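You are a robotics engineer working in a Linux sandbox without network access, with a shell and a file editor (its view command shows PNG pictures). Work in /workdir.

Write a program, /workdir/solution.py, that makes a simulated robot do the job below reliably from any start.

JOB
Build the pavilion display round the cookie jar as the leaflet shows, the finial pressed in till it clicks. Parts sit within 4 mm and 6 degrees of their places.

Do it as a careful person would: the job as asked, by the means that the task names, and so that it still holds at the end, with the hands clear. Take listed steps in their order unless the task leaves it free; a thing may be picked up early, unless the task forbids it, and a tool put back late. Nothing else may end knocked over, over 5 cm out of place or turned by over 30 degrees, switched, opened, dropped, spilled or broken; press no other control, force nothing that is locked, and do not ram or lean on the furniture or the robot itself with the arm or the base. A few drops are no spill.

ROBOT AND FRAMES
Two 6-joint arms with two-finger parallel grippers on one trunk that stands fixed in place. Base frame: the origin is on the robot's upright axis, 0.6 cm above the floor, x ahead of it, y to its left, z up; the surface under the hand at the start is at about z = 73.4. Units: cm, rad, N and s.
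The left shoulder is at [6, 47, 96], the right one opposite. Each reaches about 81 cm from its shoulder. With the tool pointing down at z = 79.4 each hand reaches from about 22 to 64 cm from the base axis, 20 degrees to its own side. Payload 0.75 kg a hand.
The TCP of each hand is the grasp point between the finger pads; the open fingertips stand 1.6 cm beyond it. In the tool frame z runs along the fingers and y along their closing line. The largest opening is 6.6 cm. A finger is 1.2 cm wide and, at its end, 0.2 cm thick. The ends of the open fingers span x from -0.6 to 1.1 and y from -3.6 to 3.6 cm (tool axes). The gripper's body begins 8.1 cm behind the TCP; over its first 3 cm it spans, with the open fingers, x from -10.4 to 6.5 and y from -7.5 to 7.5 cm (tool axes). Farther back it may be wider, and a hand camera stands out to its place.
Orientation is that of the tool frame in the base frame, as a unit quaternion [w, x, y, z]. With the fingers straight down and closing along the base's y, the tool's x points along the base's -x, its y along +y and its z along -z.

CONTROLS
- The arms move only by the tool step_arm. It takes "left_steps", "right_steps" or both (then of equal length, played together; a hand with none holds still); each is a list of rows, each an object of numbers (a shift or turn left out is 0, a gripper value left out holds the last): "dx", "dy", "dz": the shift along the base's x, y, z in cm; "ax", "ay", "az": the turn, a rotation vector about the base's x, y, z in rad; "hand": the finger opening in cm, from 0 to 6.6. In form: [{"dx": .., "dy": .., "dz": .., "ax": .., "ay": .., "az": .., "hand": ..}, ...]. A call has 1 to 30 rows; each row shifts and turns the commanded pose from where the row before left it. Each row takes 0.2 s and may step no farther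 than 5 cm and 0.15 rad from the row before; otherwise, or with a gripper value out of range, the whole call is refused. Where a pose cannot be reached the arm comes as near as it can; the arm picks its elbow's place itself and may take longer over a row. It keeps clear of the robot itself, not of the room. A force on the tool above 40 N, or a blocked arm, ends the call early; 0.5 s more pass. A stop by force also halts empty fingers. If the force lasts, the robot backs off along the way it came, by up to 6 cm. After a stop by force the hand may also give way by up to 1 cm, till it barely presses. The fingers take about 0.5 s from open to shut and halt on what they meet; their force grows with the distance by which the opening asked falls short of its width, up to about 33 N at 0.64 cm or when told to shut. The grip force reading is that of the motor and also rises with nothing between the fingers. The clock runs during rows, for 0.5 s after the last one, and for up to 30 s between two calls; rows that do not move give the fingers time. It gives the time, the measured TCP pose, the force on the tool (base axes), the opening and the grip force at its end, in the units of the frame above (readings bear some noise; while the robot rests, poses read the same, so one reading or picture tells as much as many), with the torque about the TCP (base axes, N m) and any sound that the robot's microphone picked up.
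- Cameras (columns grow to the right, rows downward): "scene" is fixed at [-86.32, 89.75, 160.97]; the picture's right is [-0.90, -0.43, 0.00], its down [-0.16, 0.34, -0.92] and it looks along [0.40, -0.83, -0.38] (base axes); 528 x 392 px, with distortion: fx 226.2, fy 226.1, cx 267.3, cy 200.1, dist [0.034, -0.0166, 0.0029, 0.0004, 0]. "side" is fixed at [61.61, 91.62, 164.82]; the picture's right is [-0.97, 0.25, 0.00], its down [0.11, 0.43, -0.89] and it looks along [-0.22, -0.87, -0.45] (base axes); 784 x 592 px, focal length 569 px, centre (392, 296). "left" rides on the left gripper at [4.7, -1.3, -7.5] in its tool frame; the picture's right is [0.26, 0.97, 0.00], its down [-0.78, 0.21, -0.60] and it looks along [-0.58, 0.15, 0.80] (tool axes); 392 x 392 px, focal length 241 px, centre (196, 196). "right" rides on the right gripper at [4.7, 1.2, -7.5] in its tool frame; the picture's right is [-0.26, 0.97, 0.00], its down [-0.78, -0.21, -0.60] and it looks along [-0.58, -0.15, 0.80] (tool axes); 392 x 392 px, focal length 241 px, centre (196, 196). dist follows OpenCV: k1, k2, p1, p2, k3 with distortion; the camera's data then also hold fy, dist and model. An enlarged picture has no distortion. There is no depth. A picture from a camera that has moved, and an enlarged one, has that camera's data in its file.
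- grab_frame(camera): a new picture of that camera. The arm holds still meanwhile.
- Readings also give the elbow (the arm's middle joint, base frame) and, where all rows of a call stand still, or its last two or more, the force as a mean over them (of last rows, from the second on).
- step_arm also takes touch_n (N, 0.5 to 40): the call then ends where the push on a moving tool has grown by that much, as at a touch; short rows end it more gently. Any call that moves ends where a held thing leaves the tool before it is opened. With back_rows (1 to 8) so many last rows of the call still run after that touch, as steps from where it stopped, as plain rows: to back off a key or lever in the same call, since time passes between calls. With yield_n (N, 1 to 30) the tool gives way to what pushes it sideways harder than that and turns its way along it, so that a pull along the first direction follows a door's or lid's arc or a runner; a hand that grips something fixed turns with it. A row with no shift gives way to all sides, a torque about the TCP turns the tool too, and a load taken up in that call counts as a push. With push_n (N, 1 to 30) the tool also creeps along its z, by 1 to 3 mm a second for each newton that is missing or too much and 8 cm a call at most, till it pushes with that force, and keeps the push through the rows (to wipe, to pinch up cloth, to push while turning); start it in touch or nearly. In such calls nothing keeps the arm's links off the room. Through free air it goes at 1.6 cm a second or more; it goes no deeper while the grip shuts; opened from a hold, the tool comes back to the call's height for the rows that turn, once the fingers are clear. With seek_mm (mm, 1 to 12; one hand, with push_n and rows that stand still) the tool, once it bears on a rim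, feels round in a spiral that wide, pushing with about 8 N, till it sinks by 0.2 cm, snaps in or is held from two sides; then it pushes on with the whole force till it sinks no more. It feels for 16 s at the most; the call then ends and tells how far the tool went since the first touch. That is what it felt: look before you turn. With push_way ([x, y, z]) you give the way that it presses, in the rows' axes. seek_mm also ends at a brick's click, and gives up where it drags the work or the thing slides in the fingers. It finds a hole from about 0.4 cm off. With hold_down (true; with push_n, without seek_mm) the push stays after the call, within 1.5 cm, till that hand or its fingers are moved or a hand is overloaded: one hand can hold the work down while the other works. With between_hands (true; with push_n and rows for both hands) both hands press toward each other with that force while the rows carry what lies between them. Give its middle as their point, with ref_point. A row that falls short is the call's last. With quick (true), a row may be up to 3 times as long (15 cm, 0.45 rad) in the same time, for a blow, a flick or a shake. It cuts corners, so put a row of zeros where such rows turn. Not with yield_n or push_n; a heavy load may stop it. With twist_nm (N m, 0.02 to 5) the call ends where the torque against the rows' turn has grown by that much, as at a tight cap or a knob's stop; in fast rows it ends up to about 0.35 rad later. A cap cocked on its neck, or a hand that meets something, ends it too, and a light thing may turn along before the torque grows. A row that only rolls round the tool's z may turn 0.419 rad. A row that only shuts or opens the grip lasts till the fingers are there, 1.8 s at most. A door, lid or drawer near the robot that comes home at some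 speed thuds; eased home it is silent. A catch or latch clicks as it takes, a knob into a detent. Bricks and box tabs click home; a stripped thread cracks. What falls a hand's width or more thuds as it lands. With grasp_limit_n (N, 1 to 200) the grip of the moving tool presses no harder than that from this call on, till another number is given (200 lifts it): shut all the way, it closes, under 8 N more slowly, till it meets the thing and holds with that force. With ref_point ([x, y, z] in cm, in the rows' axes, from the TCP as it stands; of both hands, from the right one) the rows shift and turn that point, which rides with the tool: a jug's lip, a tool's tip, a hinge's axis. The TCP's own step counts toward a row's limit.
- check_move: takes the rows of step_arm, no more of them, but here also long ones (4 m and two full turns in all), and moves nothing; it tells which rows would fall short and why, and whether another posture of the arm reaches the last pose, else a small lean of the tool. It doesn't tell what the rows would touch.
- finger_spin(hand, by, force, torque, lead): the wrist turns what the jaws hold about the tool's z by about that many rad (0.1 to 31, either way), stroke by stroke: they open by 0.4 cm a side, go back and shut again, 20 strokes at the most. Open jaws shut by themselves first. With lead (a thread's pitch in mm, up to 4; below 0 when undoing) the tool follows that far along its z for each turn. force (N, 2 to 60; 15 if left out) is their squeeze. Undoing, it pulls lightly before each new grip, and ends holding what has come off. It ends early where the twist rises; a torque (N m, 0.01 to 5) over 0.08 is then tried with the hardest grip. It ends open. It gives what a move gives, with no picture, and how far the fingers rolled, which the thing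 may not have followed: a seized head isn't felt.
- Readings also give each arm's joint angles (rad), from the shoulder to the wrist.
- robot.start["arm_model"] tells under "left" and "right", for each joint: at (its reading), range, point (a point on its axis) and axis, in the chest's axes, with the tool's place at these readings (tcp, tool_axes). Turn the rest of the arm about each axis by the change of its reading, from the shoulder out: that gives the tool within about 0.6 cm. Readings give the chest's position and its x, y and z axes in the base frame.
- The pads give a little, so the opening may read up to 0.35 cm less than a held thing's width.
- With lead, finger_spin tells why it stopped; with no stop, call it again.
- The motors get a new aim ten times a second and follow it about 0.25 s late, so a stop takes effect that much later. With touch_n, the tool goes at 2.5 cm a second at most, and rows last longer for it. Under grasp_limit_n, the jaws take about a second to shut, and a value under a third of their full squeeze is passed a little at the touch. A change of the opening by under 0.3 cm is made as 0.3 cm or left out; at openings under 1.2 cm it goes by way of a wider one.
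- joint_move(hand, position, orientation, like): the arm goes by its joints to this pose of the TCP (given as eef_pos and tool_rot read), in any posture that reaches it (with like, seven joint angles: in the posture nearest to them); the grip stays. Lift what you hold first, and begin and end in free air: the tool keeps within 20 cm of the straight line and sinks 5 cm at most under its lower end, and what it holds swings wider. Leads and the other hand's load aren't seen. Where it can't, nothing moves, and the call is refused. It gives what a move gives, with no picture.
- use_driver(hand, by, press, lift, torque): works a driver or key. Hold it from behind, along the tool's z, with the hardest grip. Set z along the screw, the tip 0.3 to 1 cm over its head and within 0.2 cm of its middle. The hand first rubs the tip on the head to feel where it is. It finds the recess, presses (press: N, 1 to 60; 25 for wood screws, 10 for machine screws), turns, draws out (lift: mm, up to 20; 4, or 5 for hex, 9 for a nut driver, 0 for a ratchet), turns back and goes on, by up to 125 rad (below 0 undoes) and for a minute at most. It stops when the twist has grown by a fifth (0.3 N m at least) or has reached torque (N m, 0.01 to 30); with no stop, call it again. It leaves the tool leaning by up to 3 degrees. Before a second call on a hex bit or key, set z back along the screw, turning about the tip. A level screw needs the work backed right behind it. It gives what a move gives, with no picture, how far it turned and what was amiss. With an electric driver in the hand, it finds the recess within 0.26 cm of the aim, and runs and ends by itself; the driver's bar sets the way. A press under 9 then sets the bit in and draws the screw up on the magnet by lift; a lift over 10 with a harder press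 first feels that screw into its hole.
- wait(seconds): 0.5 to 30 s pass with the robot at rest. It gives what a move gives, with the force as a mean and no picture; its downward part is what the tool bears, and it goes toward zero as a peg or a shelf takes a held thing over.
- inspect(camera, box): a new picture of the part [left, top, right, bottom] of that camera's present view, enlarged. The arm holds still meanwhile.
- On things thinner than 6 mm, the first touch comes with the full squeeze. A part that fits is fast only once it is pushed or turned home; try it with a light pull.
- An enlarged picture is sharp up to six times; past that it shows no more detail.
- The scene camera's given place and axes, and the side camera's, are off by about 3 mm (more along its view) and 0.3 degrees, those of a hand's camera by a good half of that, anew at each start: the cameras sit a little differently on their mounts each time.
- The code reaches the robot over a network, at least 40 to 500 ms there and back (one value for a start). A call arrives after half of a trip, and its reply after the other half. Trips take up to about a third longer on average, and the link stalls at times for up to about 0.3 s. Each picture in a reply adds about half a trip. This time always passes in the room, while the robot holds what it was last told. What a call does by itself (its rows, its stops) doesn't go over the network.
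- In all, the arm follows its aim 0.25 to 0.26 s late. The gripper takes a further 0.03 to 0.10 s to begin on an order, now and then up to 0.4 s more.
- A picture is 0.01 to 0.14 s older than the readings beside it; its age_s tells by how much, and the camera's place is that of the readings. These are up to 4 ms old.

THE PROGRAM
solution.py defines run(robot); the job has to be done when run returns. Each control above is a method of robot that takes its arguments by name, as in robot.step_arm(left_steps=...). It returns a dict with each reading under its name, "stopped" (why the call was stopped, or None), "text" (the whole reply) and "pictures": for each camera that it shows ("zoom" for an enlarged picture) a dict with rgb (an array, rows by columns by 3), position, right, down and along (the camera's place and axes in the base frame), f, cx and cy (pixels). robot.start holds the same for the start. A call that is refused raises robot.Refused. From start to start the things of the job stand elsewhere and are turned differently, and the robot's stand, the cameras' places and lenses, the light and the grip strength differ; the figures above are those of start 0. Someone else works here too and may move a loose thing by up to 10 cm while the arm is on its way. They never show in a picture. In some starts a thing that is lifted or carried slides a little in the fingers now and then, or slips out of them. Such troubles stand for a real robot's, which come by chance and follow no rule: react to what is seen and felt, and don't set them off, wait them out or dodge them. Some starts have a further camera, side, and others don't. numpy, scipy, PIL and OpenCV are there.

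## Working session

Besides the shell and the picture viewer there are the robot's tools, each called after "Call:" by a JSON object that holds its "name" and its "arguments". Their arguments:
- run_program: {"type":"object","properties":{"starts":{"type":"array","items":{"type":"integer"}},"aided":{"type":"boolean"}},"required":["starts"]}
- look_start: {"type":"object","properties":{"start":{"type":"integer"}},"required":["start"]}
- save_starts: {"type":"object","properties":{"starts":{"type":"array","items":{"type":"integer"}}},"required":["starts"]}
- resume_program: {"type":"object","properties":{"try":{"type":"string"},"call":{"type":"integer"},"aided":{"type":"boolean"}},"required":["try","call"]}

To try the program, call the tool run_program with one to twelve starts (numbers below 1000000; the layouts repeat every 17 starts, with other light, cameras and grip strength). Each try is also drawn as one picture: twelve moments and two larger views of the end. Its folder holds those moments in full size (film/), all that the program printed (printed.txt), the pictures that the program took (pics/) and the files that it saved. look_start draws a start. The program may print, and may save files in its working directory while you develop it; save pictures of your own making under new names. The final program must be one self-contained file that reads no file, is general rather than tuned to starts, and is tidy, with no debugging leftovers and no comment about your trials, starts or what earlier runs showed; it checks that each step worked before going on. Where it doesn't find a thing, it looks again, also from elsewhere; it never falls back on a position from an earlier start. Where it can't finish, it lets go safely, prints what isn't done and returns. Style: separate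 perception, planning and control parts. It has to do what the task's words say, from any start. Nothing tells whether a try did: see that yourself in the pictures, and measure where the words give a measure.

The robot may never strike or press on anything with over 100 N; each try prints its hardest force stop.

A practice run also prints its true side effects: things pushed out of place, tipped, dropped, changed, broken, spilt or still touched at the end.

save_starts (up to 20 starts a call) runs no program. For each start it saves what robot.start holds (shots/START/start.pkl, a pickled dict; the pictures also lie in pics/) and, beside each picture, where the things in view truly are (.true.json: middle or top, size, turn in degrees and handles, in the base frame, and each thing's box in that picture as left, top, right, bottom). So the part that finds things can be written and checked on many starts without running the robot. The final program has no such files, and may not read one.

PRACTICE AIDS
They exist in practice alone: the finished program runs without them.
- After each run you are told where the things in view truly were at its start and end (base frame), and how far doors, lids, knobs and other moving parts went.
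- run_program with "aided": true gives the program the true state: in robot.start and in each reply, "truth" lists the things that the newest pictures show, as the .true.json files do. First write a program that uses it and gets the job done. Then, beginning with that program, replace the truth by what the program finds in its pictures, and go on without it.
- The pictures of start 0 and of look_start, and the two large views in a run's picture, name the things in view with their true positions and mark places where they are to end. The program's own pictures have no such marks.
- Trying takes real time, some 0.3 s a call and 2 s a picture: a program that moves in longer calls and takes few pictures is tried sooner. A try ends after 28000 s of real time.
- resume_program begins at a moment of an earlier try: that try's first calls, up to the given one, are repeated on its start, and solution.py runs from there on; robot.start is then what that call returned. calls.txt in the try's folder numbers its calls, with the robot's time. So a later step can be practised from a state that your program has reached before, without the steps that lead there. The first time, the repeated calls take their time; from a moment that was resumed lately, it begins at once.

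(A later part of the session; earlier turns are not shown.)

View /tmp/end33b.png

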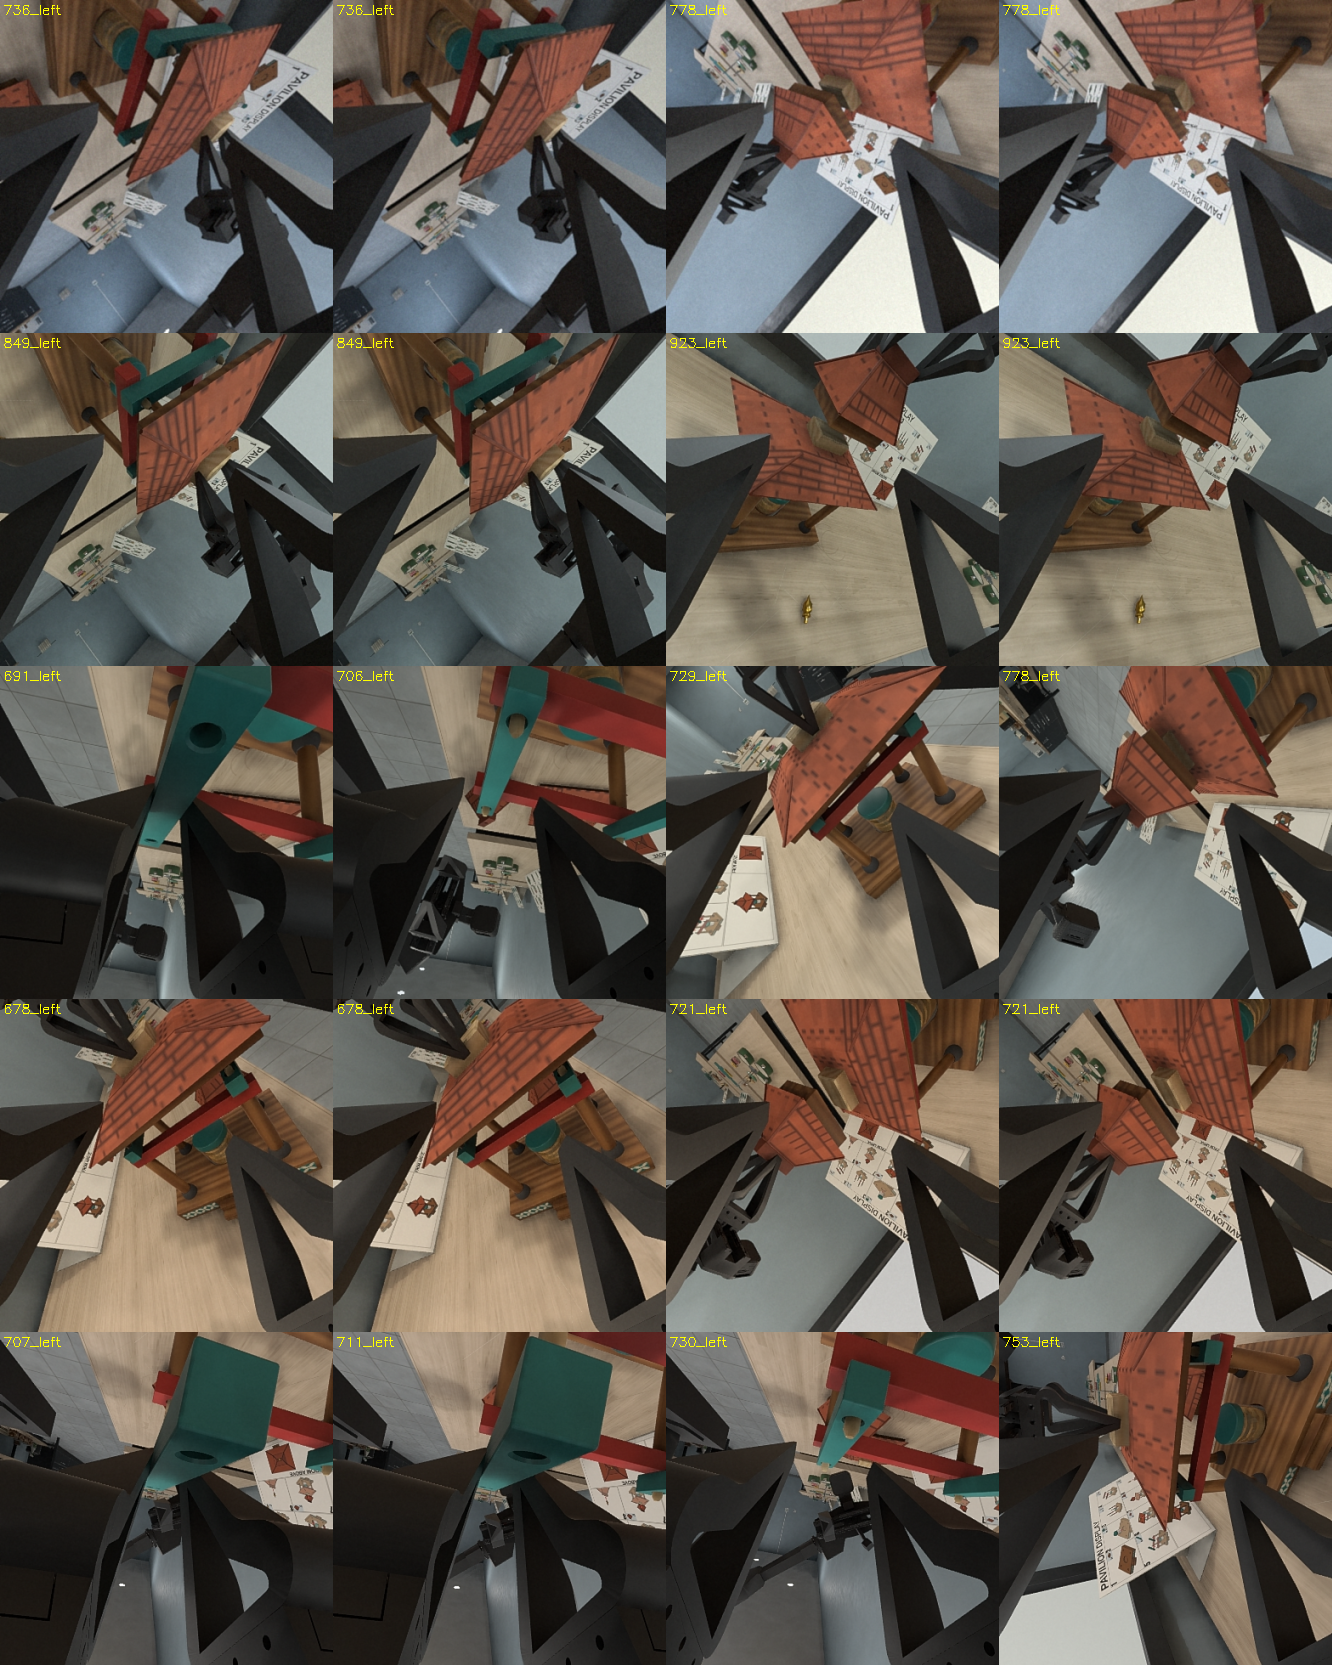

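```bash
cd /workdir; cmp solution.py runs/033_start24963/solution.py && echo "identical to the tested file"; python -m py_compile solution.py && echo compiles; grep -n "^import\|^from" solution.py; grep -niE "open\(|\.load\(|imread|imwrite|truth|debug|todo|trial|earlier run|start [0-9]" solution.py; rm -rf __pycache__; cat runs/033_*/printed.txt | sort | uniq -c
```

```text
identical to the tested file
compiles
7:import itertools
8:from collections import Counter, namedtuple
9:from contextlib import suppress
11:import cv2
12:import numpy as np
13:from scipy.linalg import block_diag
14:from scipy.optimize import linear_sum_assignment
15:from scipy.spatial import ConvexHull, cKDTree
16:from scipy.spatial.transform import Rotation
      1 The finial has slipped out of the fingers.
      1 The long beam has slipped out of the fingers.
     12 The pavilion is built, and the finial has clicked in.
      1 Trying again, because the cookie jar is not where it was.
      1 Trying again, because the fingers met something on the way to the steep roof.
      1 Trying again, because the left arm stopped short.
      1 Trying again, because the long beam is not where it was.
      1 Trying again, because the right arm stopped short.
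      2 Trying again, because the short beam is not where it was.
      1 Trying again, because the steep roof is not where it was.
```

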